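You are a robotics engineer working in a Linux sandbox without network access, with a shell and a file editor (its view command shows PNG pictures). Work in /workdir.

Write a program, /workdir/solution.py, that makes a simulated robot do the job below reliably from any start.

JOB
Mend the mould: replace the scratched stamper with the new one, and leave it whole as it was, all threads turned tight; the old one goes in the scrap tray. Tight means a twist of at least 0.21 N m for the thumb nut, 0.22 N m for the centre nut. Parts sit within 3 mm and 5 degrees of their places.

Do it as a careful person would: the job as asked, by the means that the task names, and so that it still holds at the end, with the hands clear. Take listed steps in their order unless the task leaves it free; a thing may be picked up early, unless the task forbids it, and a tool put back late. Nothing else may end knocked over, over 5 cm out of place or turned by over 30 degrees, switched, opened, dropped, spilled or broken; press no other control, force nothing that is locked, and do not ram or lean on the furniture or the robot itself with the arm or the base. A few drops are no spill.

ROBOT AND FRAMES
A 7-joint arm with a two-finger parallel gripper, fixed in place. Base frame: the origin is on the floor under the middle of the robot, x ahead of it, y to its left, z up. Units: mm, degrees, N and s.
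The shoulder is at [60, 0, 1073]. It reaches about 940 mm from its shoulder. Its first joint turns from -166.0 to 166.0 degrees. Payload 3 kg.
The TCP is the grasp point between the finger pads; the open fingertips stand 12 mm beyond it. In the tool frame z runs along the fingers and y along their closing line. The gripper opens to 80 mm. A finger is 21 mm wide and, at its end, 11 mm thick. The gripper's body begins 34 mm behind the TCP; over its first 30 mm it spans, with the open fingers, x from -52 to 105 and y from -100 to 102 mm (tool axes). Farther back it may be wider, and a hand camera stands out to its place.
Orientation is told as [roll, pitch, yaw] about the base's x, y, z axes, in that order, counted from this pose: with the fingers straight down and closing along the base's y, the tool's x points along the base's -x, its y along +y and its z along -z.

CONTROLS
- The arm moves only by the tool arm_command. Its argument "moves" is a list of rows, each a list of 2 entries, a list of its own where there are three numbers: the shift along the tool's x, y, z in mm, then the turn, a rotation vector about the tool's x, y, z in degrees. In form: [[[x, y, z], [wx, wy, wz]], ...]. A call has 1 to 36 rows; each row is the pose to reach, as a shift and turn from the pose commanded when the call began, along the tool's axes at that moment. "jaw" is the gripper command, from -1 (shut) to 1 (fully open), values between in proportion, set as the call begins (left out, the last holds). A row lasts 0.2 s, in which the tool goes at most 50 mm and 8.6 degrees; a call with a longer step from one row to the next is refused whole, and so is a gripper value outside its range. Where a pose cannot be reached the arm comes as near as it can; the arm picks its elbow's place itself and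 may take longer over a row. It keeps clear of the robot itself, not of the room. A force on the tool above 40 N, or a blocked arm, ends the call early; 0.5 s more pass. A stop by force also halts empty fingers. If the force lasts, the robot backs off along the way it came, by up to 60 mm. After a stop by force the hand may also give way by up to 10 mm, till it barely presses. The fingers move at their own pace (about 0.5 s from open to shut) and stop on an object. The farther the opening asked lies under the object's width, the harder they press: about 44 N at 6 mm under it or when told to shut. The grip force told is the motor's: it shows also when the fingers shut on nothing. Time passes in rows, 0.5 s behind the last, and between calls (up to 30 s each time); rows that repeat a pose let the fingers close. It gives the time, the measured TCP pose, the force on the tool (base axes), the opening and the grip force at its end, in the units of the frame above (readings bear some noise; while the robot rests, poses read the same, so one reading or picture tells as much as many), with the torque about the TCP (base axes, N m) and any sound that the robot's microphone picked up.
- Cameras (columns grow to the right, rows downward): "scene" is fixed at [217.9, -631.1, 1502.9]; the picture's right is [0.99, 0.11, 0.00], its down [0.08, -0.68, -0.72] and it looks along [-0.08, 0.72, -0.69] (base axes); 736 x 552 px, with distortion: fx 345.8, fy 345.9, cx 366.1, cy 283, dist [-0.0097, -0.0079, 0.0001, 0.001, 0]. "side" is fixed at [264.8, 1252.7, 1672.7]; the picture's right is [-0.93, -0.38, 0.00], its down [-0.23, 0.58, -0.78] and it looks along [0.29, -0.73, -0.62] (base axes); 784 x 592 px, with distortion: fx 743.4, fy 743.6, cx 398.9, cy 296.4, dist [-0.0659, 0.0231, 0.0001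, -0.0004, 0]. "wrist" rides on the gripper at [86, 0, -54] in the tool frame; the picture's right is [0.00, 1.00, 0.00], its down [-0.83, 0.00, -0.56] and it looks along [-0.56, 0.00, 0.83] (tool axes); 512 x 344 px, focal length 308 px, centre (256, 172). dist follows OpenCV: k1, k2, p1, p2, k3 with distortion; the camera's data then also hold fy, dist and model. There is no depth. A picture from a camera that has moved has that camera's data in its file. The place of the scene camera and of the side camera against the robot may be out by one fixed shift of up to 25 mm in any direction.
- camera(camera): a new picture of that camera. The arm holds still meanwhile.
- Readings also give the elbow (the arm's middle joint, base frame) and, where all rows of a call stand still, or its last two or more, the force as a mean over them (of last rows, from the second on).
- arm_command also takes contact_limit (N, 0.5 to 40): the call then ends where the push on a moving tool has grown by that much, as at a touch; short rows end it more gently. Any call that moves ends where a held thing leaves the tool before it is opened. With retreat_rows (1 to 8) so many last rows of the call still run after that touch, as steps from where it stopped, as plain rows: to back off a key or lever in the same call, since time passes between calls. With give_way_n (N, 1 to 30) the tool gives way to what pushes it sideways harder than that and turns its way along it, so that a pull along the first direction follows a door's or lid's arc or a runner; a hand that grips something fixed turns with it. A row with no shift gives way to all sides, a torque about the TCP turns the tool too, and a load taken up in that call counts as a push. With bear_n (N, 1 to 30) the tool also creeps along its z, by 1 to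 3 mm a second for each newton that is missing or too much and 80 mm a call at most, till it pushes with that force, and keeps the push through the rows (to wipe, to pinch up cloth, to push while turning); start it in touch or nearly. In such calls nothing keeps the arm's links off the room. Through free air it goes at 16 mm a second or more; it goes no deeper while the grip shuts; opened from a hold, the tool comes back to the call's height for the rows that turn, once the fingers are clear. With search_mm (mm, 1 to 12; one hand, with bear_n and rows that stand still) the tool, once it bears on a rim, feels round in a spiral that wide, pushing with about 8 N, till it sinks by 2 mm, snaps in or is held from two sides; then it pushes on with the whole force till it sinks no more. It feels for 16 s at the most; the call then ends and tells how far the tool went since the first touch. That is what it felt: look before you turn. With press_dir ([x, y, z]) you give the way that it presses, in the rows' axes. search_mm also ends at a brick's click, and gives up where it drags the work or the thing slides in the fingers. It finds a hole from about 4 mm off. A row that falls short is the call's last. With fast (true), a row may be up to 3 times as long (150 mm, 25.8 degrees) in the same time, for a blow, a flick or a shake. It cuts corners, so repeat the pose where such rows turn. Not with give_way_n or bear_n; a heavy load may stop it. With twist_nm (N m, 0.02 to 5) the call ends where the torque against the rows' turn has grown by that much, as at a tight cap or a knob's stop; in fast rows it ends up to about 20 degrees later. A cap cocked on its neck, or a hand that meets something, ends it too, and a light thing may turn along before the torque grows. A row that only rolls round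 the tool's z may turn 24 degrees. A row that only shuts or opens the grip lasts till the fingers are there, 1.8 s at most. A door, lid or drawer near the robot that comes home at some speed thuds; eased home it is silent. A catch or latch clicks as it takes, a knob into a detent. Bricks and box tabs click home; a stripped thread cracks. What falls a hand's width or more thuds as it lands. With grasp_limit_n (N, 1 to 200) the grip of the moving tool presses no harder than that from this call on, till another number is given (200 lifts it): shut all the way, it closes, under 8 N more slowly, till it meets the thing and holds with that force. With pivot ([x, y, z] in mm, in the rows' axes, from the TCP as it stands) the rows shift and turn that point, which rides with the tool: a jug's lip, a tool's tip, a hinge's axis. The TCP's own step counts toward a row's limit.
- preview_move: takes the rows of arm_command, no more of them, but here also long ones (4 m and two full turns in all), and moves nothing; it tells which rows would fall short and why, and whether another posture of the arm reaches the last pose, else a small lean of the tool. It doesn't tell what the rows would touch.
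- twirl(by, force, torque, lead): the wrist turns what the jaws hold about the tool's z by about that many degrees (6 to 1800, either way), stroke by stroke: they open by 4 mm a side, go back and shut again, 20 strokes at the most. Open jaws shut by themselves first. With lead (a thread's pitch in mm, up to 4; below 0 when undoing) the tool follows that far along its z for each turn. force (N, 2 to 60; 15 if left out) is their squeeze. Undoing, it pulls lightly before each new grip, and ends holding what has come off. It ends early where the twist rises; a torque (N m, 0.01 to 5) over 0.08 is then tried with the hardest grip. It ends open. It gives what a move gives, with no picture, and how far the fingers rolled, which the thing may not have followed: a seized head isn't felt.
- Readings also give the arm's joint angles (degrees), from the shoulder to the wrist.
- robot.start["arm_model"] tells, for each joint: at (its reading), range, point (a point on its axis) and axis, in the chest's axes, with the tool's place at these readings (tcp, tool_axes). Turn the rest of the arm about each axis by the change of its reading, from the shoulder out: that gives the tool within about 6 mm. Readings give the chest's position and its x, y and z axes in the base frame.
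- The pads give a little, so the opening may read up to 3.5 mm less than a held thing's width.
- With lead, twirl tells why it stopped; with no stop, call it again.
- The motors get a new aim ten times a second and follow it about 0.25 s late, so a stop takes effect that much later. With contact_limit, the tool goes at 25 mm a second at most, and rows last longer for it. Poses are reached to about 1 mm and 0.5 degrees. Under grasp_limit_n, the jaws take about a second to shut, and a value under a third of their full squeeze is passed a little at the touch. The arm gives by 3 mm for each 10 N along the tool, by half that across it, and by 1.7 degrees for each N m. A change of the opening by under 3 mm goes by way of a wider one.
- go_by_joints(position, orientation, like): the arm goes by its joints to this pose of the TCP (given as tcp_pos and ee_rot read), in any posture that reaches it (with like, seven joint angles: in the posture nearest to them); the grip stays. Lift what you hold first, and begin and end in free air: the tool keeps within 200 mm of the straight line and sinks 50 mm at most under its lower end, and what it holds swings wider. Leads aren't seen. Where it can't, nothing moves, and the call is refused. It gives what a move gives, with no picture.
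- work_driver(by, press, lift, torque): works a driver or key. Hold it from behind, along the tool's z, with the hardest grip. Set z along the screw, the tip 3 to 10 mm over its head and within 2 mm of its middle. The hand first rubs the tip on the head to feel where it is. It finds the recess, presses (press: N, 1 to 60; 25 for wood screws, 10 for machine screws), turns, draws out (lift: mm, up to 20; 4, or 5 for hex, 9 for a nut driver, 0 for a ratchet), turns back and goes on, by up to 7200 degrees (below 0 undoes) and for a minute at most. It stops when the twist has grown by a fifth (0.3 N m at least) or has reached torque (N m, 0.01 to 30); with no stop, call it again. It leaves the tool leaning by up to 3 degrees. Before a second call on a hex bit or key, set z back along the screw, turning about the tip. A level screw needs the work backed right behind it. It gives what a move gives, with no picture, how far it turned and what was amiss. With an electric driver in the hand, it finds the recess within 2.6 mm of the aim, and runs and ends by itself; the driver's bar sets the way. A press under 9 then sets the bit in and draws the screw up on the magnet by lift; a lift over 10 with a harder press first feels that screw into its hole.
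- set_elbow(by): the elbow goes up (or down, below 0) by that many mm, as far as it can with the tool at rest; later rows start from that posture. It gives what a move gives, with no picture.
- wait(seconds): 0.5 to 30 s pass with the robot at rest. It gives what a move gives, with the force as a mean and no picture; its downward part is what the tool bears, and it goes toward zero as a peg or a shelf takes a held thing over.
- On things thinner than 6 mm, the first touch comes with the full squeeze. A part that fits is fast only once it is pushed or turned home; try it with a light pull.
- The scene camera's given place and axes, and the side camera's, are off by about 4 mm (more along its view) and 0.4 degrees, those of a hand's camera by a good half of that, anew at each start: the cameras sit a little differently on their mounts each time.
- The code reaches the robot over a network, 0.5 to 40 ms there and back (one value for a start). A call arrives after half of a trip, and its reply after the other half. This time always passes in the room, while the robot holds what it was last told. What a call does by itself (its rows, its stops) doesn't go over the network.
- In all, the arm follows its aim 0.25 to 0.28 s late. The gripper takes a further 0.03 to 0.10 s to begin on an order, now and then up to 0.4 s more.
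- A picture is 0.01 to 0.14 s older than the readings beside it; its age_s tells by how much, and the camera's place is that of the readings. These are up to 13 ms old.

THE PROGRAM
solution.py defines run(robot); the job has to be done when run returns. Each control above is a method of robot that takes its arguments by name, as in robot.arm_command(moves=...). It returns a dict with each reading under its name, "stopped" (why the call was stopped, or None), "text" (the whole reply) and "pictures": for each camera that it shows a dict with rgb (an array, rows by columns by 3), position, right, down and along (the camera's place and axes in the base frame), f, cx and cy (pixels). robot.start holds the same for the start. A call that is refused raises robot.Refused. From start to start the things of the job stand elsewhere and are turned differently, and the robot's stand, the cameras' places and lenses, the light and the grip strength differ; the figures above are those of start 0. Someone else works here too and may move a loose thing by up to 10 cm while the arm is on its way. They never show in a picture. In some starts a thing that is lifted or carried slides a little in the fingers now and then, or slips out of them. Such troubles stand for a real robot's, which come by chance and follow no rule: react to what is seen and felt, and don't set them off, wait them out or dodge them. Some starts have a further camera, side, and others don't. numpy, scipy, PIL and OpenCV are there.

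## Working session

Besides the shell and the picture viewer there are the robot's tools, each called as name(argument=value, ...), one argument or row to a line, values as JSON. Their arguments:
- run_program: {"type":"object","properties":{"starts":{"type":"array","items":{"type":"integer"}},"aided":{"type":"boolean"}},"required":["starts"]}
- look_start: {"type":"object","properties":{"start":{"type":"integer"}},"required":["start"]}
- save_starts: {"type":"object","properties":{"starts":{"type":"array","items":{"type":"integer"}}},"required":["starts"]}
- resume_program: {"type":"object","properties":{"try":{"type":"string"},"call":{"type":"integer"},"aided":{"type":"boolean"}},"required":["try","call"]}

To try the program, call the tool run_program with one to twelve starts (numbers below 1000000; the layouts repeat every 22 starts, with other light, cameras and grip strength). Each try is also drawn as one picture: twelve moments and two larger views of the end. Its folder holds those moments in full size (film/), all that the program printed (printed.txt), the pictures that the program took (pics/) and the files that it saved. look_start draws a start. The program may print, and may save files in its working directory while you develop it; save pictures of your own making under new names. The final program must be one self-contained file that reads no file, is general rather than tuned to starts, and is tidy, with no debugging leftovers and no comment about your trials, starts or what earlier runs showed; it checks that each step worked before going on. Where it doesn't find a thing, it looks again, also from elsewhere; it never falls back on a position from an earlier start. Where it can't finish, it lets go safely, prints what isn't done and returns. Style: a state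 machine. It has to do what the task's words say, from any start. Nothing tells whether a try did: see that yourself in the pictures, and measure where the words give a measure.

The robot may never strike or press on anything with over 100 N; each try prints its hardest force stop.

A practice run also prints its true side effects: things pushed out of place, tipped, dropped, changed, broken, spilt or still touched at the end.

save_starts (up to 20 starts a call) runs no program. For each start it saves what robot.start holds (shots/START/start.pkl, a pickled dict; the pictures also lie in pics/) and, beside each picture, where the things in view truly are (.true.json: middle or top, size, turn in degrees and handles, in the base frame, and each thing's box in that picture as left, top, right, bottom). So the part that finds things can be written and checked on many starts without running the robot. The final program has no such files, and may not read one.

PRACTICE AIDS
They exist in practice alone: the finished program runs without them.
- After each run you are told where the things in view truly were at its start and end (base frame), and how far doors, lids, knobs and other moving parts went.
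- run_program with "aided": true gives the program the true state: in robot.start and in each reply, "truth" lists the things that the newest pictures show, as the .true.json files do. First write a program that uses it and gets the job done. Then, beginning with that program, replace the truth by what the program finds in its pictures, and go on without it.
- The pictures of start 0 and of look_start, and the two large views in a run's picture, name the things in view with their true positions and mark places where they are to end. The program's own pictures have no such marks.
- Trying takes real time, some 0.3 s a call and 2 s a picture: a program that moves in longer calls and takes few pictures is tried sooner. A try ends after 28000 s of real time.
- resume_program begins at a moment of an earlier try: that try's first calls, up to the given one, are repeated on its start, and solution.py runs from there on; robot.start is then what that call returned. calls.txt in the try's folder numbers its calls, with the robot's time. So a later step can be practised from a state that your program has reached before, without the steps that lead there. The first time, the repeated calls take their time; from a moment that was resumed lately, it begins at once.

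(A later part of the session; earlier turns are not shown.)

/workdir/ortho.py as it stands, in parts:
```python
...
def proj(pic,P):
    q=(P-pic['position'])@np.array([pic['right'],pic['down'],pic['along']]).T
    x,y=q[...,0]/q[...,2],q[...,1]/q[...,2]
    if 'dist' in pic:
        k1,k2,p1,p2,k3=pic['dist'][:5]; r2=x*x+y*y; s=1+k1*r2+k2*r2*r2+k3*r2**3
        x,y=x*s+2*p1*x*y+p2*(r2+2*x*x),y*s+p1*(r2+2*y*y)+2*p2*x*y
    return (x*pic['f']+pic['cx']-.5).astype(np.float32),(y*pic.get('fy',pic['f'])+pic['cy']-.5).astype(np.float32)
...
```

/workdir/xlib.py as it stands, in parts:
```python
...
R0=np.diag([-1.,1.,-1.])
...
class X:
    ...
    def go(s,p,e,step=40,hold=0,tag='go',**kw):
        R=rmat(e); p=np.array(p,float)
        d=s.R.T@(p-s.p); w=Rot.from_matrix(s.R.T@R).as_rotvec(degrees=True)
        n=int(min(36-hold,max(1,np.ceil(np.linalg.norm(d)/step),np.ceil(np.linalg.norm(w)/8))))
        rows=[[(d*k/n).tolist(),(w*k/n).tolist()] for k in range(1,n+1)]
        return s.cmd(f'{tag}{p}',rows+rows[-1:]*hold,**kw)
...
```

```bash
cd /workdir; R=$(ls -d runs/* | tail -1); sed 's/(0, 0, 0){.contact_limit.: [0-9]*}//' $R/log.txt | cut -c1-170 ; tail -1 $R/calls.txt
```

```text
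rel(0, 0, 26) t 405.9 [722.4, 401.8, 804.0] [0.0, -0.1, 0.1] F [-1.3, 0.6, 1.8] T [-0.03, -0.02, 0.02] w 22.7 26.6 | 
     thick washer [722.0, 400.0, 795.0] -90.0 0 [791.0, 799.0]
rel(0, 0, 26) t 412.9 [722.6, 401.9, 810.9] [0.0, 0.0, 0.1] F [0.5, -0.8, -0.2] T [0.0, -0.03, -0.01] w 22.7 26.3 | stopped in row 23: CONTACT
     thick washer [722.0, 401.0, 802.0] -90.0 0 [798.0, 806.0]
rel(0, 0, 26) t 417.2 [722.8, 402.2, 823.7] [0.0, -0.1, 0.1] F [-0.5, -0.4, 0.9] T [0.01, -0.03, 0.0] w 22.7 26.7 | stopped in row 11: CONTACT
     thick washer [722.0, 402.0, 815.0] -90.0 0 [811.0, 819.0]
rel(0, 0, 26) t 421.4 [723.2, 401.8, 823.3] [0.0, 0.0, 0.1] F [0.7, -0.5, 1.0] T [-0.02, -0.01, 0.01] w 22.7 26.3 | stopped in row 11: CONTACT
     thick washer [722.0, 403.0, 815.0] -90.0 0 [811.0, 819.0]
rel(0, 0, 26) t 425.5 [719.8, 400.5, 824.3] [0.0, 0.0, 0.1] F [-1.2, -0.4, 1.6] T [0.04, -0.02, -0.03] w 22.7 26.4 | stopped in row 11: CONTACT
     thick washer [719.0, 400.0, 815.0] -90.0 0 [811.0, 819.0]
rel(0, 0, 8) t 434.3 [618.8, -75.2, 753.9] [0.1, 0.3, -0.4] F [-0.7, 0.0, -0.7] T [0.03, -0.02, 0.04] w 22.7 26.7 | stopped in row 5: CONTACT
rel(0, 0, 0)(-2, 0, 0){} t 446.9 [538.8, 336.7, 795.7] [0.9, -0.2, 129.1] F [2.9, 2.6, 0.3] T [0.34, -0.29, -0.34] w 28.8 43.6 | 
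     clamp ring [618.0, 400.0, 786.0] -90.0 0 [781.0, 792.0]
go[539.48 334.11 806.  ] t 449.1 [540.1, 335.9, 805.3] [2.5, 0.1, 128.9] F [4.0, 6.9, -6.8] T [-0.38, 0.17, -0.46] w 28.8 43.7 | m [4.07, 6.1, -6.46]
     clamp ring [618.0, 399.0, 791.0] -90.0 3 [778.0, 804.0]
go[539.48 334.11 830.  ] t 451.6 [541.0, 337.0, 821.1] [2.9, -0.2, 129.1] F [13.7, 13.7, -22.3] T [-0.38, 0.43, -0.4] w 28.8 44.0 | m [13.66, 13.95, -23.06]
     clamp ring [619.0, 400.0, 801.0] -90.0 7 [777.0, 825.0]
[0, 0, 0]
rel(0, 0, 36) t 455.4 [540.9, 337.1, 821.0] [3.0, 0.1, 128.9] F [5.1, 8.1, -3.5] T [-0.22, 0.07, -0.37] w 28.8 44.0 | stopped in row 13: CONTACT
     clamp ring [619.0, 400.0, 801.0] -90.0 7 [776.0, 825.0]
[1, 0, 0]
rel(0, 0, 36) t 464.9 [540.4, 336.9, 796.7] [0.9, -0.6, 129.2] F [-1.4, 5.9, 1.7] T [0.48, -0.29, -0.44] w 28.5 43.4 | 
     clamp ring [618.0, 400.0, 787.0] -90.0 0 [781.0, 793.0]
go[539.52 333.31 830.  ] t 467.3 [539.2, 336.7, 812.3] [2.9, -0.4, 128.8] F [4.6, 5.2, -3.4] T [-0.04, 0.22, -0.07] w 28.5 43.9 | stopped in row 9: the force on the tool 
go[541.48 334.11 830.  ] t 468.5 [538.6, 336.1, 819.4] [2.2, -0.5, 129.8] F [-0.8, -0.1, -0.1] T [0.04, -0.06, 0.03] w 0.5 0.0 | stopped in row 1: the force on the tool p
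[2, 0, 0]
rel(0, 0, 36) t 473.2 [540.8, 335.1, 803.2] [2.3, -0.3, 129.6] F [-0.3, -0.7, 0.4] T [0.01, -0.02, 0.0] w 0.4 0.0 | stopped in row 21: CONTACT
     clamp ring [618.0, 400.0, 786.0] -90.0 0 [781.0, 791.0]
[0, -2, 0]
rel(0, 0, 36) t 482.7 [539.4, 331.2, 804.1] [2.1, -0.1, 130.1] F [-0.6, -0.6, 0.9] T [-0.02, -0.01, 0.0] w 0.4 0.1 | stopped in row 31: CONTACT
     clamp ring [618.0, 400.0, 786.0] -90.0 0 [781.0, 791.0]
[0, 0, 0.5]
rel(0, 0, 36) t 492.2 [539.7, 334.2, 803.9] [2.3, 0.4, 130.6] F [-0.4, -0.7, 1.1] T [0.03, 0.0, 0.03] w 0.4 0.1 | stopped in row 32: CONTACT
     clamp ring [619.0, 400.0, 786.0] -90.0 0 [781.0, 791.0]
[0, 0, -1]
rel(0, 0, 36) t 501.9 [538.3, 333.1, 803.0] [1.5, -0.1, 129.1] F [0.7, 0.3, 1.2] T [-0.01, 0.02, 0.01] w 0.4 0.1 | stopped in row 33: CONTACT
     clamp ring [619.0, 400.0, 786.0] -90.0 0 [781.0, 791.0]
[3, 0, 0]
rel(0, 0, 36) t 511.5 [541.9, 333.7, 803.5] [1.8, 0.1, 129.9] F [-0.9, -0.3, 0.7] T [0.01, -0.04, 0.04] w 0.4 0.1 | stopped in row 32: CONTACT
     clamp ring [619.0, 400.0, 786.0] -90.0 0 [781.0, 791.0]
rel(0, 0, 36) t 520.8 [539.1, 333.9, 803.7] [1.8, 0.1, 129.9] F [0.7, -0.3, 0.1] T [0.01, 0.0, 0.0] w 0.5 0.1 | stopped in row 31: CONTACT
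  at [561.0, -140.0, 748.0] 0
     thumb nut [560.0, -141.0, 793.0] -45.0 0 [785.0, 801.0]
carried 20 0 3 28.4 17.2
     thumb nut [620.0, -151.0, 791.0] -25.0 0 [783.0, 799.0]
rel(0, 0, 9) t 541.1 [620.0, -150.6, 755.2] [-0.3, 0.3, -0.1] F [-0.2, -0.4, 0.2] T [-0.01, -0.01, 0.02] w 28.4 17.1 | stopped in row 6: CONTACT
  at [621.0, -150.0, 748.0] 0
     thumb nut [622.0, -150.0, 795.0] -45.0 0 [787.0, 803.0]
carried 20 1 3 28.8 17.8
     thumb nut [620.0, -148.0, 793.0] -25.0 0 [785.0, 801.0]
rel(0, 0, 9) t 558.4 [619.5, -149.8, 754.2] [-0.2, 0.0, -0.1] F [-1.1, -0.3, 1.3] T [0.03, 0.04, -0.02] w 28.8 17.2 | stopped in row 7: CONTACT
  at [620.0, -149.0, 748.0] 0
     thumb nut [620.0, -148.0, 795.0] -45.0 1 [786.0, 803.0]
go[ 700. -150.  800.] t 568.5 [702.0, -151.3, 800.6] [-0.2, -0.1, -0.1] F [-0.9, -0.2, 0.1] T [0.0, 0.03, -0.01] w 0.0 0.0 | stopped in row 3: the held thing left the too
carried 20 2 0 0.0 0.0
     thumb nut [659.0, -150.0, 748.0] -45.0 0 [740.0, 756.0]
  at [659.0, -150.0, 748.0] 0
     thumb nut [659.0, -151.0, 796.0] -45.0 0 [788.0, 804.0]
carried 200 0 3 28.5 43.8
     thumb nut [620.0, -152.0, 796.0] -25.0 0 [788.0, 804.0]
rel(0, 0, 9) t 584.5 [620.7, -150.4, 751.3] [0.2, 0.3, -0.1] F [-0.2, 0.5, 0.3] T [0.0, -0.01, -0.02] w 28.5 44.3 | stopped in row 8: CONTACT
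  at [622.0, -151.0, 748.0] 0
     thumb nut [622.0, -150.0, 794.0] -45.0 0 [786.0, 802.0]
go[ 620. -150.  800.] t 598.3 [618.9, -152.2, 800.9] [0.2, -0.1, 20.3] F [-0.4, 0.4, -0.4] T [0.0, 0.01, -0.01] w 0.1 34.2 | stopped in row 4: the held thing left the too
carried 200 1 3 0.1 34.2
  at [687.0, -126.0, 748.0] 0
     thumb nut [686.0, -125.0, 795.0] -35.0 0 [787.0, 803.0]
carried 200 2 3 29.0 43.5
     thumb nut [620.0, -149.0, 797.0] -15.0 0 [789.0, 805.0]
rel(0, 0, 9) t 617.4 [620.8, -149.8, 753.2] [0.2, 0.2, 0.3] F [-0.2, -0.4, 0.6] T [-0.03, -0.02, -0.04] w 29.0 44.6 | stopped in row 9: CONTACT
375 620.2 s arm_command
```

```bash
cd /workdir; cat > e.py <<'E'
def run(robot):
    x=X(robot); x.quiet=1
    pic=robot.start['pictures']['side']; a=np.array(pic['along']); c=np.array(pic['position'])
    z=np.array(pic['down'])
    for k,(y,jw) in enumerate(((a,1),(np.cross(z,a),1),(np.cross(z,a),0))):
        R=np.array([np.cross(y,z),y,z]).T
        p=c+420*a+50*z
        e=Rot.from_matrix(R@R0).as_euler('xyz',degrees=True)
        x.quiet=0; x.go(p,e,jaw=jw,hold=2); x.go(p,e,hold=2); x.shots=getattr(x,'shots',[])
        x.shots.append((x.p.copy(),x.R.copy(),robot.camera(camera='side')['pictures']['side']))
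    pickle.dump(x.shots,open('hand.pkl','wb'))
E
cat xlib.py e.py > solution.py
```

```text
(no output)
```

run_program(
  starts=[3],
  aided=true,
)

```text
start 3: the program ran to its end; ended at 12 s after 9 calls; force stops 0; side effects: none; picture: runs/016_start3/film.png
truly, at the start (base frame, mm): stamper middle [523.0, 194.0, 746.0], turned -11.0 degrees; clamp ring middle [618.0, 400.0, 786.0], turned -90.0 degrees; thick washer middle [722.0, 400.0, 795.0], turned -90.0 degrees; thick washer middle [566.0, 490.0, 795.0], turned -90.0 degrees; thick washer middle [566.0, 310.0, 795.0], turned -90.0 degrees; thumb nut middle [722.0, 400.0, 807.0], turned -90.0 degrees; thumb nut middle [566.0, 490.0, 807.0], turned -90.0 degrees; thumb nut middle [566.0, 310.0, 807.0], turned -90.0 degrees; centre nut middle [618.0, 400.0, 801.0], turned -90.0 degrees; scratched stamper middle [618.0, 400.0, 786.0], turned -90.0 degrees; scrap tray top [820.0, 135.0, 744.0], turned -90.0 degrees
truly, at the end (base frame, mm): stamper middle [523.0, 194.0, 746.0], turned -11.0 degrees; clamp ring middle [618.0, 400.0, 786.0], turned -90.0 degrees; thick washer middle [566.0, 310.0, 795.0], turned -90.0 degrees; thumb nut middle [722.0, 400.0, 807.0], turned -90.0 degrees; thumb nut middle [566.0, 490.0, 807.0], turned -90.0 degrees; thumb nut middle [566.0, 310.0, 807.0], turned -90.0 degrees; centre nut middle [618.0, 400.0, 801.0], turned -90.0 degrees; scratched stamper middle [618.0, 400.0, 786.0], turned -90.0 degrees; scrap tray top [820.0, 135.0, 744.0], turned -90.0 degrees
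```

```bash
cd /workdir; R=$(ls -d runs/* | tail -1); cut -c1-150 $R/log.txt; python3 - <<E
import pickle,numpy as np,cv2
from ortho import proj
d=pickle.load(open('$R/hand.pkl','rb')); ims=[]
for k,(p,R,pic) in enumerate(d):
    A,Z=np.meshgrid(np.arange(-130,130,.4),np.arange(-160,40,.4))
    P=p+A[...,None]*R[:,0 if k==0 else 1]+Z[...,None]*R[:,2]
    im=cv2.remap(pic['rgb'][...,::-1],*proj(pic,P),cv2.INTER_CUBIC)
    for j in range(25,650,50): im[::4,j]=(0,255,255) if j==325 else (0,0,255)
    for j in range(0,500,50): im[j,::4]=(0,255,255) if j==400 else (0,0,255)
    ims.append(im)
cv2.imwrite('/tmp/a.png',np.hstack(ims))
E
```

```text
go[ 482.25  -19.4  1090.64] t 3.0 [481.2, -18.4, 1091.0] [-39.9, -0.1, -16.6] F [0.5, 0.3, -0.3] T [0.01, -0.04, 0.01] w 79.9 0.0 | m [0.06, -1.13, 0.
go[ 482.25  -19.4  1090.64] t 4.1 [482.6, -18.6, 1089.5] [-40.2, -0.1, -16.9] F [0.3, 0.2, 0.0] T [-0.03, -0.01, -0.02] w 79.9 0.1 | m [-0.2, -0.22, 0
go[ 482.25  -19.4  1090.64] t 8.1 [482.8, -18.7, 1090.8] [0.1, -40.0, -106.9] F [0.7, -0.2, 0.1] T [-0.01, 0.0, 0.04] w 79.9 0.1 | m [0.24, 0.02, -0.0
go[ 482.25  -19.4  1090.64] t 9.3 [482.8, -18.7, 1090.8] [0.1, -40.0, -106.9] F [-0.7, -0.1, -0.4] T [0.02, 0.01, -0.03] w 79.9 0.1 | m [-0.08, -0.07,
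go[ 482.25  -19.4  1090.64] t 10.7 [482.8, -18.7, 1090.8] [0.1, -40.0, -106.9] F [0.2, -0.2, -0.3] T [0.04, -0.01, 0.01] w 40.1 0.0 | m [0.13, 0.24, 0
go[ 482.25  -19.4  1090.64] t 11.8 [482.8, -18.7, 1090.8] [0.1, -40.0, -106.9] F [1.1, -0.3, 0.2] T [0.02, 0.02, 0.01] w 40.1 0.1 | m [-0.02, -0.04, 0
```

View /tmp/a.png

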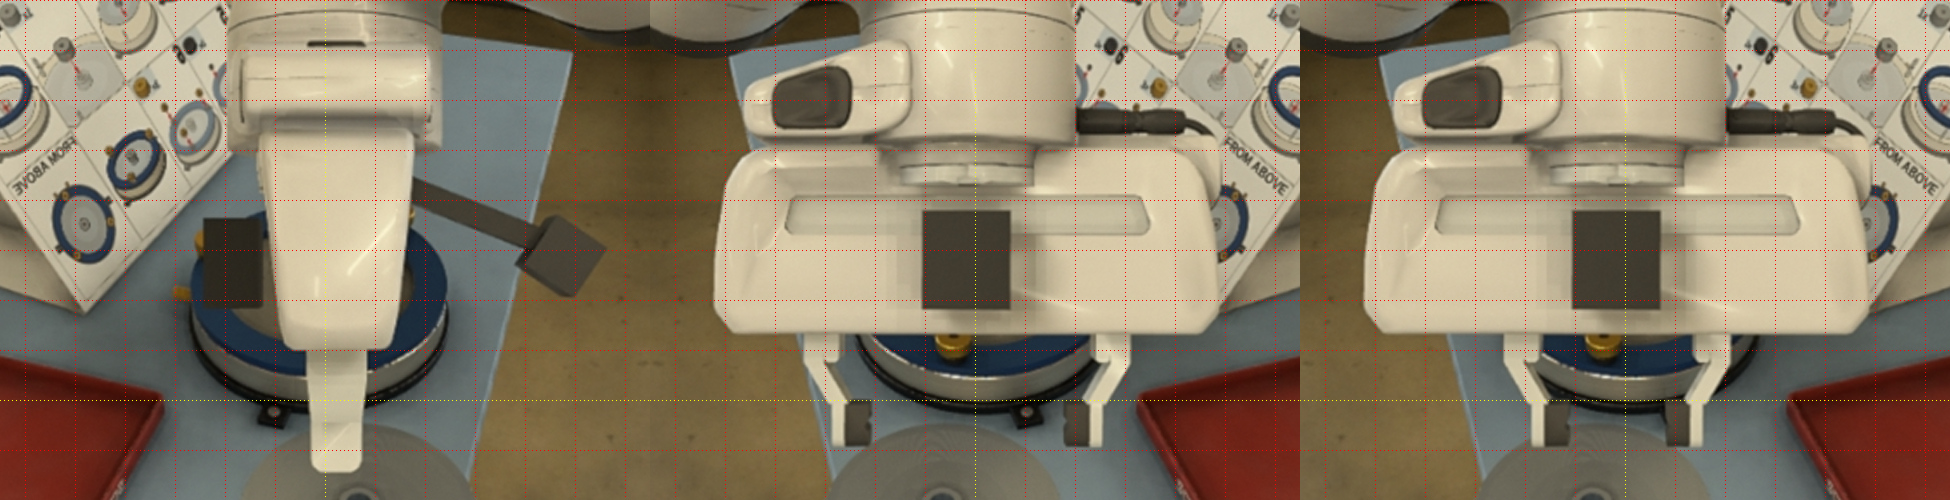

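```bash
mkdir -p /workdir/src; cd /workdir; cat > src/a_base.py <<'E'
"""Mend the mould: swap the scratched stamper for the new one and build the mould up again.

The job is a state machine (class Job). All places come from the pictures; the constants are
the dimensions of the robot and of the parts. Units: mm, degrees, N, N m.
"""
import re
from dataclasses import dataclass, field

import cv2
import numpy as np
from scipy.ndimage import map_coordinates
from scipy.spatial.transform import Rotation


class Trouble(Exception):
    """A step did not work; it may be tried again."""


class Dropped(Trouble):
    """The held part has left the fingers."""


class GiveUp(Exception):
    """The job cannot be finished."""


# ---------------------------------------------------------------- geometry

UP = np.array([0.0, 0.0, 1.0])
FINGERS_DOWN = np.diag([-1.0, 1.0, -1.0])
SHOULDER = np.array([60.0, 0.0, 1073.0])
WRIST_REACH = (235.0, 719.0)    # least and greatest distance from the shoulder to the wrist
WRIST_BACK, WRIST_ASIDE = 207.0, 88.0   # from the TCP to the wrist, along and across the tool
ROLL_RANGE = (-100.0, 190.0)    # the tool's yaw against the arm's bearing that the last joint allows


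def norm(v):
    return np.linalg.norm(v, axis=-1)


def turn(vector):
    return Rotation.from_rotvec(vector, degrees=True).as_matrix()


def turn_z(angle):
    return turn(np.multiply.outer(angle, UP))


def turn_vector(rot):
    return Rotation.from_matrix(rot).as_rotvec(degrees=True)


def wrap(angle, lowest=-180.0, period=360.0):
    return (angle - lowest) % period + lowest


def direction(angle):
    a = np.radians(angle)
    return np.stack([np.cos(a), np.sin(a), np.zeros_like(a)], axis=-1)


def angle_of(v):
    return np.degrees(np.arctan2(v[..., 1], v[..., 0]))


def at_height(pos, z):
    return np.array([pos[0], pos[1], z])


def apart(a, b):
    """The level distance between places."""
    return norm(np.asarray(a)[..., :2] - np.asarray(b)[..., :2])


def bearing(pos):
    return angle_of(pos - SHOULDER)


def tilt_of(rot):
    return np.degrees(np.arccos(min(1.0, abs(rot[2, 2]))))


def tool_rotation(yaw, lean=0.0):
    """Fingers down, turned by yaw; lean tips them forward, away from the hand camera."""
    return turn_z(yaw) @ turn([0.0, -lean, 0.0]) @ FINGERS_DOWN


def tool_yaw(rot):
    return angle_of(rot[:, 1]) - 90.0


def tool_roll(pos, rot):
    return wrap(tool_yaw(rot) - bearing(pos), np.mean(ROLL_RANGE) - 180.0)


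def reachable(pos, rot, margin=8.0):
    to_wrist = pos - WRIST_BACK * rot[:, 2] - SHOULDER
    along = to_wrist @ rot[:, 2]
    distance = np.hypot(norm(to_wrist - along * rot[:, 2]) - WRIST_ASIDE, along)
    return (WRIST_REACH[0] < distance < WRIST_REACH[1] - margin
            and ROLL_RANGE[0] <= tool_roll(pos, rot) <= ROLL_RANGE[1])


# ---------------------------------------------------------------- the arm

ROW_TIME, MAX_ROWS = 0.2, 36
MAX_TURN, MAX_ROLL = 8.0, 23.0  # for each row
HARDEST = 200
READING_VARIANCE = 0.65 ** 2


class Arm:
    """Moves the tool to poses in the base frame.

    The arm follows its commanded pose more closely than single readings tell, so that pose is
    carried along from call to call, and the readings are averaged into it.
    """

    def __init__(self, robot):
        self.robot = robot
        self.reading = robot.start
        self.held_width = None
        self.restart_estimate()

    @property
    def width(self):
        return self.reading["gripper_width"]

    def measured(self):
        rot = Rotation.from_euler("xyz", self.reading["ee_rot"], degrees=True).as_matrix()
        return np.array(self.reading["tcp_pos"], float), rot @ FINGERS_DOWN

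    def restart_estimate(self):
        self.pos, self.rot = self.measured()
        self.variance = READING_VARIANCE * np.eye(3)
        self.samples = 1

    def fuse_reading(self):
        pos, rot = self.measured()
        if norm(pos - self.pos) > 4.0 or norm(turn_vector(self.rot.T @ rot)) > 1.5:
            return self.restart_estimate()
        gain = self.variance @ np.linalg.inv(self.variance + READING_VARIANCE * np.eye(3))
        self.pos = self.pos + gain @ (pos - self.pos)
        self.variance = self.variance - gain @ self.variance + 1e-3 * np.eye(3)
        self.samples = min(self.samples + 1, 20)
        self.rot = self.rot @ turn(turn_vector(self.rot.T @ rot) / self.samples)

    def send(self, poses, bound=False, **options):
        """Runs rows given as poses, and tells whether a touch or a twist ended them early.

        bound says that the hand grips something fixed, so that its readings are strained.
        """
        rows, before = [], np.zeros(3)
        for pos, rot in poses:
            vector = turn_vector(self.rot.T @ rot)
            if norm(vector - before) > 180.0:
                vector = vector * (1.0 - 360.0 / norm(vector))
            rows.append([(self.rot.T @ (pos - self.pos)).round(4).tolist(), vector.round(4).tolist()])
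            before = vector
        last, start = self.reading, self.pos
        self.reading = self.robot.arm_command(moves=rows, **options)
        text, stopped = self.reading["text"], self.reading["stopped"]
        way = poses[-1][0] - start
        if stopped and "on the row's line" in text and norm(way) > 1.0 and norm(before) < 1.0:
            way = way / norm(way)
            self.pos = start + way * ((self.measured()[0] - start) @ way)
            self.variance = self.variance + READING_VARIANCE * np.outer(way, way)
        elif stopped or "out of reach" in text or {"bear_n", "give_way_n"} & set(options):
            self.restart_estimate()
        else:
            self.pos, self.rot = poses[-1]
            if not bound and norm(np.subtract(self.reading["tcp_pos"], last["tcp_pos"])) > 0.3:
                self.fuse_reading()
        if self.held_width and ("left the tool" in text or self.width < self.held_width - 5.0):
            self.held_width = None
            raise Dropped("the part has slipped out of the fingers")
        if stopped and not re.search("as much as was asked|by the amount asked", text):
            raise Trouble(f"the arm was stopped: {stopped}")
        if "out of reach" in text and norm(self.pos - poses[-1][0]) > 3.0 and not stopped:
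            raise Trouble("a pose was out of reach")
        return bool(stopped)

    def move(self, pos, rot=None, speed=220.0, **options):
        """Goes straight to a pose, turning the way round that the last joint allows."""
        rot = self.rot if rot is None else rot
        start, yaw = self.pos, tool_yaw(self.rot)
        swing = wrap(bearing(pos) - bearing(start)) + tool_roll(pos, rot) - tool_roll(start, self.rot)
        slant = turn_z(-yaw) @ self.rot
        change = turn_vector(slant.T @ turn_z(-yaw - swing) @ rot)
        count = max(1, int(np.ceil(max(norm(pos - start) / (speed * ROW_TIME),
                                       (abs(swing) + norm(change)) / MAX_TURN))))
        steps = np.ones(count) if count < 3 or speed < 60 else np.r_[0.4, np.ones(count - 1), 0.45, 0.15]
        poses = [(start + t * (pos - start), turn_z(yaw + t * swing) @ slant @ turn(t * change))
                 for t in np.cumsum(steps) / steps.sum()]
        for first in range(0, len(poses), MAX_ROWS):
            if self.send(poses[first:first + MAX_ROWS], **options):
                return True
        return False

    def rise(self, z, **options):
        if self.pos[2] < z - 0.5:
            return self.move(at_height(self.pos, z), **options)
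        return False

    def feel(self, z, force=4.0, speed=6.0, **options):
        """Goes slowly straight up or down to a height; true if it met something on the way."""
        return self.move(at_height(self.pos, z), speed=speed, contact_limit=force, **options)

    def spin(self, angle, axis_at=None, lead=0.0, step=MAX_ROLL, pause=0, **options):
        """Turns clockwise about an upright axis, sinking by lead for each turn."""
        axis_at = self.pos if axis_at is None else axis_at
        rolls = tilt_of(self.rot) < 0.01 and apart(axis_at, self.pos) < 0.01
        count = int(np.ceil(abs(angle) / min(step, MAX_ROLL if rolls else MAX_TURN)))
        poses = [(self.pos, self.rot)] * pause
        for a in np.linspace(0.0, angle, count + 1)[1:]:
            poses.append((axis_at + turn_z(-a) @ (self.pos - axis_at) - UP * lead * a / 360.0,
                          turn_z(-a) @ self.rot))
        for first in range(0, len(poses), MAX_ROWS):
            if self.send(poses[first:first + MAX_ROWS], **options):
                return True
        return False

    @staticmethod
    def jaw(width):
        return float(np.clip(width / 40.0 - 1.0, -1.0, 1.0))

    def set_jaw(self, width, **options):
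        """Works the fingers, and waits till they have come to rest."""
        self.held_width = None
        for _ in range(4):
            before = self.width
            self.send([(self.pos, self.rot)] * 3, bound=True, jaw=self.jaw(width), **options)
            pressing = width == 0 and self.reading["finger_force"] > 10.0
            if abs(self.width - width) < 1.5 or pressing or abs(self.width - before) < 0.2:
                break

    def grip(self, width, force=HARDEST):
        """Shuts the fingers on something that is that wide."""
        self.set_jaw(0, grasp_limit_n=force)
        if not -3.5 < self.width - width < 2.0:
            raise Trouble(f"the fingers hold {self.width:.0f} mm in place of {width:.0f} mm")
        self.held_width = self.width
E
cat > src/dev_head.py <<'E'

# ---- development hooks
import pickle, time
np.set_printoptions(precision=2,suppress=True,linewidth=220)
_LOG=open('log.txt','w')
def log(*a): print(*a,file=_LOG,flush=True)
E
cat > e.py <<'E'
N=turn([0,0,0])
def run(robot):
    arm=Arm(robot); T={t['name']:t for t in robot.start['truth']}; shots=[]
    def snap(tag):
        r=robot.camera(camera='wrist'); shots.append(dict(tag=tag,p=arm.pos.copy(),R=arm.rot.copy(),w=arm.width,pic=r['pictures']['wrist'],truth=r['truth'],meas=arm.measured()))
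        pickle.dump(shots,open('shots.pkl','wb')); return {t['name']:t for t in r['truth']}
    def look(c,yaw,lean,dist,tag):
        R=tool_rotation(yaw,lean); ray=R@np.array([-np.sin(np.radians(27)),0,np.cos(np.radians(27))])
        p=c-dist*ray-R@[86,0,-54]
        k=0
        while not reachable(p,R) and k<40: p=p-5*direction(bearing(p)); k+=1
        arm.move(p,R); return snap(tag)
    C=np.array(T['centre nut']['centre'])*[1,1,0]+[0,0,790]; az=bearing(C); u=T['centre nut']['yaw']+90
    look(C,az,0,360,'high')
    for yaw,lean in ((0,22),(-85,0),(0,-22),(90,0),(175,0),(45,0)): look(C,az+yaw,lean,215,'cal')
    for a,b in ((60,380),(200,0),(60,-300),(60,-550)):
        c=C+a*direction(u)+b*direction(u+90)-50*UP; S=look(c,bearing(c),0,400,'survey'); T.update(S)
    s=np.array(T['stamper']['centre']); s[2]=740; y=bearing(s)
    for rep in range(5):
        try:
            t=look(s+13*UP,y,0,170,'stamper').get('stamper'); log('stamper',s,t['centre'],t['tilt'])
            if t['tilt']>1: break
            s=at_height(t['centre'],740); arm.move(s+50*UP,tool_rotation(y),jaw=0.2); arm.move(s+14.5*UP,speed=60); arm.grip(32)
            arm.move(s+100*UP,speed=80); t=snap('held')['stamper']; log('  held',np.array(t['centre'])-arm.pos,t['tilt'])
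            s=C-50*UP+(-30)*direction(u)+(-480 if rep%2==0 else -280)*direction(u+90)
            arm.move(s+100*UP,speed=120); arm.move(s+25*UP,speed=120); t=snap('held2')['stamper']; log('  held2',np.array(t['centre'])-arm.pos,t['tilt'])
            arm.feel(750); arm.set_jaw(48); arm.rise(820)
        except Trouble as e:
            log('  TROUBLE',e,arm.pos); s=at_height(arm.pos,740); arm.set_jaw(60); arm.rise(850)
E
cat src/a_base.py src/dev_head.py e.py > solution.py
```

```text
(no output)
```

run_program(
  starts=[0,4,6,7,9,21],
  aided=true,
)

```text
start 0: the program ran to its end; ended at 113 s after 87 calls; force stops 0; side effects: none; picture: runs/017_start0/film.png
truly, at the start (base frame, mm): stamper middle [544.0, 71.0, 746.0], turned -151.0 degrees; clamp ring middle [618.0, 400.0, 786.0], turned -90.0 degrees; thick washer middle [722.0, 400.0, 795.0], turned -90.0 degrees; thick washer middle [566.0, 490.0, 795.0], turned -90.0 degrees; thick washer middle [566.0, 310.0, 795.0], turned -90.0 degrees; thumb nut middle [722.0, 400.0, 807.0], turned -90.0 degrees; thumb nut middle [566.0, 490.0, 807.0], turned -90.0 degrees; thumb nut middle [566.0, 310.0, 807.0], turned -90.0 degrees; centre nut middle [618.0, 400.0, 801.0], turned -90.0 degrees; scratched stamper middle [618.0, 400.0, 786.0], turned -90.0 degrees; scrap tray top [820.0, 135.0, 744.0], turned -90.0 degrees
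truly, at the end (base frame, mm): stamper middle [587.0, -80.0, 746.0], turned -159.0 degrees; clamp ring middle [618.0, 400.0, 786.0], turned -90.0 degrees; thick washer middle [722.0, 400.0, 795.0], turned -90.0 degrees; thick washer middle [566.0, 490.0, 795.0], turned -90.0 degrees; thick washer middle [566.0, 310.0, 795.0], turned -90.0 degrees; thumb nut middle [722.0, 400.0, 807.0], turned -90.0 degrees; thumb nut middle [566.0, 490.0, 807.0], turned -90.0 degrees; thumb nut middle [566.0, 310.0, 807.0], turned -90.0 degrees; centre nut middle [618.0, 400.0, 801.0], turned -90.0 degrees; scratched stamper middle [618.0, 400.0, 786.0], turned -90.0 degrees; scrap tray top [820.0, 135.0, 744.0], turned -90.0 degrees; scrap tray middle [820.0, 135.0, 751.0], turned -90.0 degrees

start 4: the program ran to its end; ended at 115 s after 87 calls; force stops 0; side effects: none; picture: runs/017_start4/film.png
truly, at the start (base frame, mm): stamper middle [432.0, 129.0, 746.0], turned -24.0 degrees; clamp ring middle [518.0, 400.0, 786.0], turned -90.0 degrees; thick washer middle [622.0, 400.0, 795.0], turned -90.0 degrees; thick washer middle [466.0, 490.0, 795.0], turned -90.0 degrees; thick washer middle [466.0, 310.0, 795.0], turned -90.0 degrees; thumb nut middle [622.0, 400.0, 807.0], turned -90.0 degrees; thumb nut middle [466.0, 490.0, 807.0], turned -90.0 degrees; thumb nut middle [466.0, 310.0, 807.0], turned -90.0 degrees; centre nut middle [518.0, 400.0, 801.0], turned -90.0 degrees; scratched stamper middle [518.0, 400.0, 786.0], turned -90.0 degrees; scrap tray top [720.0, 135.0, 744.0], turned -90.0 degrees
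truly, at the end (base frame, mm): stamper middle [488.0, -80.0, 746.0], turned -24.0 degrees; clamp ring middle [518.0, 400.0, 786.0], turned -90.0 degrees; thick washer middle [622.0, 400.0, 795.0], turned -90.0 degrees; thick washer middle [466.0, 490.0, 795.0], turned -90.0 degrees; thick washer middle [466.0, 310.0, 795.0], turned -90.0 degrees; thumb nut middle [622.0, 400.0, 807.0], turned -90.0 degrees; thumb nut middle [466.0, 490.0, 807.0], turned -90.0 degrees; thumb nut middle [466.0, 310.0, 807.0], turned -90.0 degrees; centre nut middle [518.0, 400.0, 801.0], turned -90.0 degrees; scratched stamper middle [518.0, 400.0, 786.0], turned -90.0 degrees; scrap tray top [720.0, 135.0, 744.0], turned -90.0 degrees; scrap tray middle [720.0, 135.0, 751.0], turned -90.0 degrees

start 6: the program crashed; ended at 26 s after 15 calls; force stops 0; side effects: none; picture: runs/017_start6/film.png
truly, at the start (base frame, mm): stamper middle [496.0, 336.0, 746.0], turned 138.0 degrees; clamp ring middle [568.0, 550.0, 786.0], turned -90.0 degrees; thick washer middle [672.0, 550.0, 795.0], turned -90.0 degrees; thick washer middle [516.0, 640.0, 795.0], turned -90.0 degrees; thick washer middle [516.0, 460.0, 795.0], turned -90.0 degrees; thumb nut middle [672.0, 550.0, 807.0], turned -90.0 degrees; thumb nut middle [516.0, 640.0, 807.0], turned -90.0 degrees; thumb nut middle [516.0, 460.0, 807.0], turned -90.0 degrees; centre nut middle [568.0, 550.0, 801.0], turned -90.0 degrees; scratched stamper middle [568.0, 550.0, 786.0], turned -90.0 degrees; scrap tray top [770.0, 285.0, 744.0], turned -90.0 degrees
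truly, at the end (base frame, mm): stamper middle [496.0, 336.0, 746.0], turned 138.0 degrees; clamp ring middle [568.0, 550.0, 786.0], turned -90.0 degrees; thick washer middle [672.0, 550.0, 795.0], turned -90.0 degrees; thick washer middle [516.0, 640.0, 795.0], turned -90.0 degrees; thick washer middle [516.0, 460.0, 795.0], turned -90.0 degrees; thumb nut middle [672.0, 550.0, 807.0], turned -90.0 degrees; thumb nut middle [516.0, 640.0, 807.0], turned -90.0 degrees; thumb nut middle [516.0, 460.0, 807.0], turned -90.0 degrees; centre nut middle [568.0, 550.0, 801.0], turned -90.0 degrees; scratched stamper middle [568.0, 550.0, 786.0], turned -90.0 degrees; scrap tray top [770.0, 285.0, 744.0], turned -90.0 degrees; leaflet middle [832.0, 757.0, 873.0], turned -83.0 degrees
Traceback (most recent call last):
  File "solution.py", line 265, in run
    c=C+a*direction(u)+b*direction(u+90)-50*UP; S=look(c,bearing(c),0,400,'survey'); T.update(S)
                                                  ~~~~^^^^^^^^^^^^^^^^^^^^^^^^^^^^^
  File "solution.py", line 260, in look
    arm.move(p,R); return snap(tag)
    ~~~~~~~~^^^^^
  File "solution.py", line 196, in move
    if self.send(poses[first:first + MAX_ROWS], **options):
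       ~~~~~~~~~^^^^^^^^^^^^^^^^^^^^^^^^^^^^^^^^^^^^^^^^^^
  File "solution.py", line 180, in send
    raise Trouble("a pose was out of reach")
<run_path>.Trouble: a pose was out of reach

start 7: the program ran to its end; ended at 115 s after 87 calls; force stops 0; side effects: none; picture: runs/017_start7/film.png
truly, at the start (base frame, mm): stamper middle [221.0, -425.0, 746.0], turned -166.0 degrees; clamp ring middle [500.0, -468.0, 786.0], turned -180.0 degrees; thick washer middle [500.0, -572.0, 795.0], turned -180.0 degrees; thick washer middle [590.0, -416.0, 795.0], turned 180.0 degrees; thick washer middle [410.0, -416.0, 795.0], turned -180.0 degrees; thumb nut middle [500.0, -572.0, 807.0], turned -180.0 degrees; thumb nut middle [590.0, -416.0, 807.0], turned -180.0 degrees; thumb nut middle [410.0, -416.0, 807.0], turned -180.0 degrees; centre nut middle [500.0, -468.0, 801.0], turned -180.0 degrees; scratched stamper middle [500.0, -468.0, 786.0], turned -180.0 degrees; scrap tray top [235.0, -670.0, 744.0], turned -180.0 degrees
truly, at the end (base frame, mm): stamper middle [20.0, -438.0, 746.0], turned -170.0 degrees; clamp ring middle [500.0, -468.0, 786.0], turned -180.0 degrees; thick washer middle [500.0, -572.0, 795.0], turned -180.0 degrees; thick washer middle [590.0, -416.0, 795.0], turned 180.0 degrees; thick washer middle [410.0, -416.0, 795.0], turned -180.0 degrees; thumb nut middle [500.0, -572.0, 807.0], turned -180.0 degrees; thumb nut middle [590.0, -416.0, 807.0], turned -180.0 degrees; thumb nut middle [410.0, -416.0, 807.0], turned -180.0 degrees; centre nut middle [500.0, -468.0, 801.0], turned -180.0 degrees; scratched stamper middle [500.0, -468.0, 786.0], turned -180.0 degrees; scrap tray top [235.0, -670.0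, 744.0], turned -180.0 degrees; scrap tray middle [235.0, -670.0, 751.0], turned -180.0 degrees

start 9: the program ran to its end; ended at 99 s after 77 calls; force stops 0; side effects: none; picture: runs/017_start9/film.png
truly, at the start (base frame, mm): stamper middle [380.0, 264.0, 746.0], turned 171.0 degrees; clamp ring middle [468.0, 550.0, 786.0], turned -90.0 degrees; thick washer middle [572.0, 550.0, 795.0], turned -90.0 degrees; thick washer middle [416.0, 640.0, 795.0], turned -90.0 degrees; thick washer middle [416.0, 460.0, 795.0], turned -90.0 degrees; thumb nut middle [572.0, 550.0, 807.0], turned -90.0 degrees; thumb nut middle [416.0, 640.0, 807.0], turned -90.0 degrees; thumb nut middle [416.0, 460.0, 807.0], turned -90.0 degrees; centre nut middle [468.0, 550.0, 801.0], turned -90.0 degrees; scratched stamper middle [468.0, 550.0, 786.0], turned -90.0 degrees; scrap tray top [670.0, 285.0, 744.0], turned -90.0 degrees; scrap tray middle [670.0, 285.0, 751.0], turned -90.0 degrees
truly, at the end (base frame, mm): stamper middle [438.0, 70.0, 746.0], turned 163.0 degrees; clamp ring middle [468.0, 550.0, 786.0], turned -90.0 degrees; thick washer middle [572.0, 550.0, 795.0], turned -90.0 degrees; thick washer middle [416.0, 640.0, 795.0], turned -90.0 degrees; thick washer middle [416.0, 460.0, 795.0], turned -90.0 degrees; thumb nut middle [572.0, 550.0, 807.0], turned -90.0 degrees; thumb nut middle [416.0, 640.0, 807.0], turned -90.0 degrees; thumb nut middle [416.0, 460.0, 807.0], turned -90.0 degrees; centre nut middle [468.0, 550.0, 801.0], turned -90.0 degrees; scratched stamper middle [468.0, 550.0, 786.0], turned -90.0 degrees; scrap tray top [670.0, 285.0, 744.0], turned -90.0 degrees; scrap tray middle [670.0, 285.0, 751.0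], turned -90.0 degrees

start 21: the program ran to its end; ended at 117 s after 87 calls; force stops 0; side effects: none; picture: runs/017_start21/film.png
truly, at the start (base frame, mm): stamper middle [616.0, 39.0, 746.0], turned 167.0 degrees; clamp ring middle [668.0, 350.0, 786.0], turned -90.0 degrees; thick washer middle [772.0, 350.0, 795.0], turned -90.0 degrees; thick washer middle [616.0, 440.0, 795.0], turned -90.0 degrees; thick washer middle [616.0, 260.0, 795.0], turned -90.0 degrees; thumb nut middle [772.0, 350.0, 807.0], turned -90.0 degrees; thumb nut middle [616.0, 440.0, 807.0], turned -90.0 degrees; thumb nut middle [616.0, 260.0, 807.0], turned -90.0 degrees; centre nut middle [668.0, 350.0, 801.0], turned -90.0 degrees; scratched stamper middle [668.0, 350.0, 786.0], turned -90.0 degrees; scrap tray top [870.0, 85.0, 744.0], turned -90.0 degrees
truly, at the end (base frame, mm): stamper middle [638.0, -130.0, 746.0], turned 169.0 degrees; clamp ring middle [668.0, 350.0, 786.0], turned -90.0 degrees; thick washer middle [772.0, 350.0, 795.0], turned -90.0 degrees; thick washer middle [616.0, 440.0, 795.0], turned -90.0 degrees; thick washer middle [616.0, 260.0, 795.0], turned -90.0 degrees; thumb nut middle [772.0, 350.0, 807.0], turned -90.0 degrees; thumb nut middle [616.0, 440.0, 807.0], turned -90.0 degrees; thumb nut middle [616.0, 260.0, 807.0], turned -90.0 degrees; centre nut middle [668.0, 350.0, 801.0], turned -90.0 degrees; scratched stamper middle [668.0, 350.0, 786.0], turned -90.0 degrees; scrap tray top [870.0, 85.0, 744.0], turned -90.0 degrees; scrap tray middle [870.0, 85.0, 751.0], turned -90.0 degrees
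```

```bash
cd /workdir; for R in $(ls -d runs/* | tail -6); do echo $R; cat $R/log.txt | tr '\n' ';' | sed 's/  */ /g'; echo; done
```

```text
runs/017_start0
stamper [544. 71. 740.] [544.0, 71.0, 746.0] 0; held [-0.02 0.04 -7.96] 0; held2 [ 0.99 -0.01 -8.9 ] 0;stamper [588. -80. 740.] [589.0, -79.0, 746.0] 0; held [-0.09 0.04 -9.19] 0; held2 [-0.95 0. -7.97] 0;stamper [588. 120. 740.] [587.0, 120.0, 746.0] 0; held [-0.08 -1. -8.9 ] 0; held2 [-0.05 0.04 -7.04] 0;stamper [588. -80. 740.] [589.0, -80.0, 746.0] 0; held [-0.97 -0.93 -9.05] 0; held2 [-1.02 -0.9 -9.04] 0;stamper [588. 120. 740.] [587.0, 120.0, 746.0] 0; held [-0.98 0.03 -7.14] 0; held2 [ -1.04 -0. -12.03] 0;
runs/017_start21
stamper [616. 39. 740.] [616.0, 39.0, 746.0] 0; held [-0.97 -0.08 -6.99] 0; held2 [-0.93 -0.01 -7.12] 0;stamper [ 638. -130. 740.] [637.0, -130.0, 746.0] 0; held [-0.05 -0.97 -7.98] 0; held2 [ 0.93 0.03 -8.07] 0;stamper [638. 70. 740.] [638.0, 71.0, 746.0] 0; held [ 0.05 -0.01 -8.91] 0; held2 [-0.06 1.01 -8.8 ] 0;stamper [ 638. -130. 740.] [639.0, -130.0, 746.0] 0; held [-0.05 0.06 -7. ] 0; held2 [-0.05 0.02 -7.91] 0;stamper [638. 70. 740.] [638.0, 70.0, 746.0] 0; held [-0.05 0.01 -7.93] 0; held2 [-1. -0.04 -8.03] 0;
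runs/017_start4
stamper [432. 129. 740.] [432.0, 129.0, 746.0] 0; held [-0.04 1.02 -7.01] 0; held2 [-0.99 0.03 -7.12] 0;stamper [488. -80. 740.] [487.0, -80.0, 746.0] 0; held [ 0.06 1.01 -8.21] 0; held2 [ 0. 0.97 -8.93] 0;stamper [488. 120. 740.] [489.0, 121.0, 746.0] 0; held [-1.01 0.94 -8.95] 0; held2 [-1. -0.01 -8.92] 0;stamper [488. -80. 740.] [487.0, -80.0, 746.0] 0; held [ 0.02 0.93 -8.71] 0; held2 [ 0.06 0.01 -7.99] 0;stamper [488. 120. 740.] [488.0, 120.0, 746.0] 0; held [-0.01 -0.01 -8.14] 0; held2 [-0.02 1.02 -8.15] 0;
runs/017_start6

runs/017_start7
stamper [ 221. -425. 740.] [221.0, -425.0, 746.0] 0; held [ 0.05 0.94 -7.07] 0; held2 [ 0.04 0.04 -9.95] 0;stamper [ 20. -438. 740.] [20.0, -438.0, 746.0] 0; held [ 0.01 -0.05 -8.09] 0; held2 [-0.01 -0.1 -8.08] 0;stamper [ 220. -438. 740.] [220.0, -439.0, 746.0] 0; held [-0.03 -0.01 -7.02] 0; held2 [-0.01 0.02 -8.07] 0;stamper [ 20. -438. 740.] [20.0, -438.0, 746.0] 0; held [ 0. 0.95 -6.93] 0; held2 [ 0.01 1.04 -7.83] 0;stamper [ 220. -438. 740.] [221.0, -437.0, 746.0] 0; held [-0.01 0.96 -7.9 ] 0; held2 [ 0.02 0.94 -7.78] 0;
runs/017_start9
stamper [380. 264. 740.] [380.0, 264.0, 746.0] 0; held [ 0.1 0.9 -7.94] 0; held2 [ 1.92 1.9 -9.1 ] 0;stamper [438. 70. 740.] [439.0, 70.0, 746.0] 0; TROUBLE the part has slipped out of the fingers [439. 71.2 839. ];stamper [439. 71.2 740. ] [440.0, 68.0, 746.0] 0; held [-0.15 -0.09 -9.03] 0; held2 [-0.09 -0.9 -8.93] 0;stamper [438. 70. 740.] [438.0, 69.0, 746.0] 0; TROUBLE the part has slipped out of the fingers [438.1 69.3 830.4];stamper [438.1 69.3 740. ] [438.0, 69.0, 746.0] 0; held [-0.07 0.05 -8.85] 0; held2 [ 0.16 1.01 -9.06] 0;
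```

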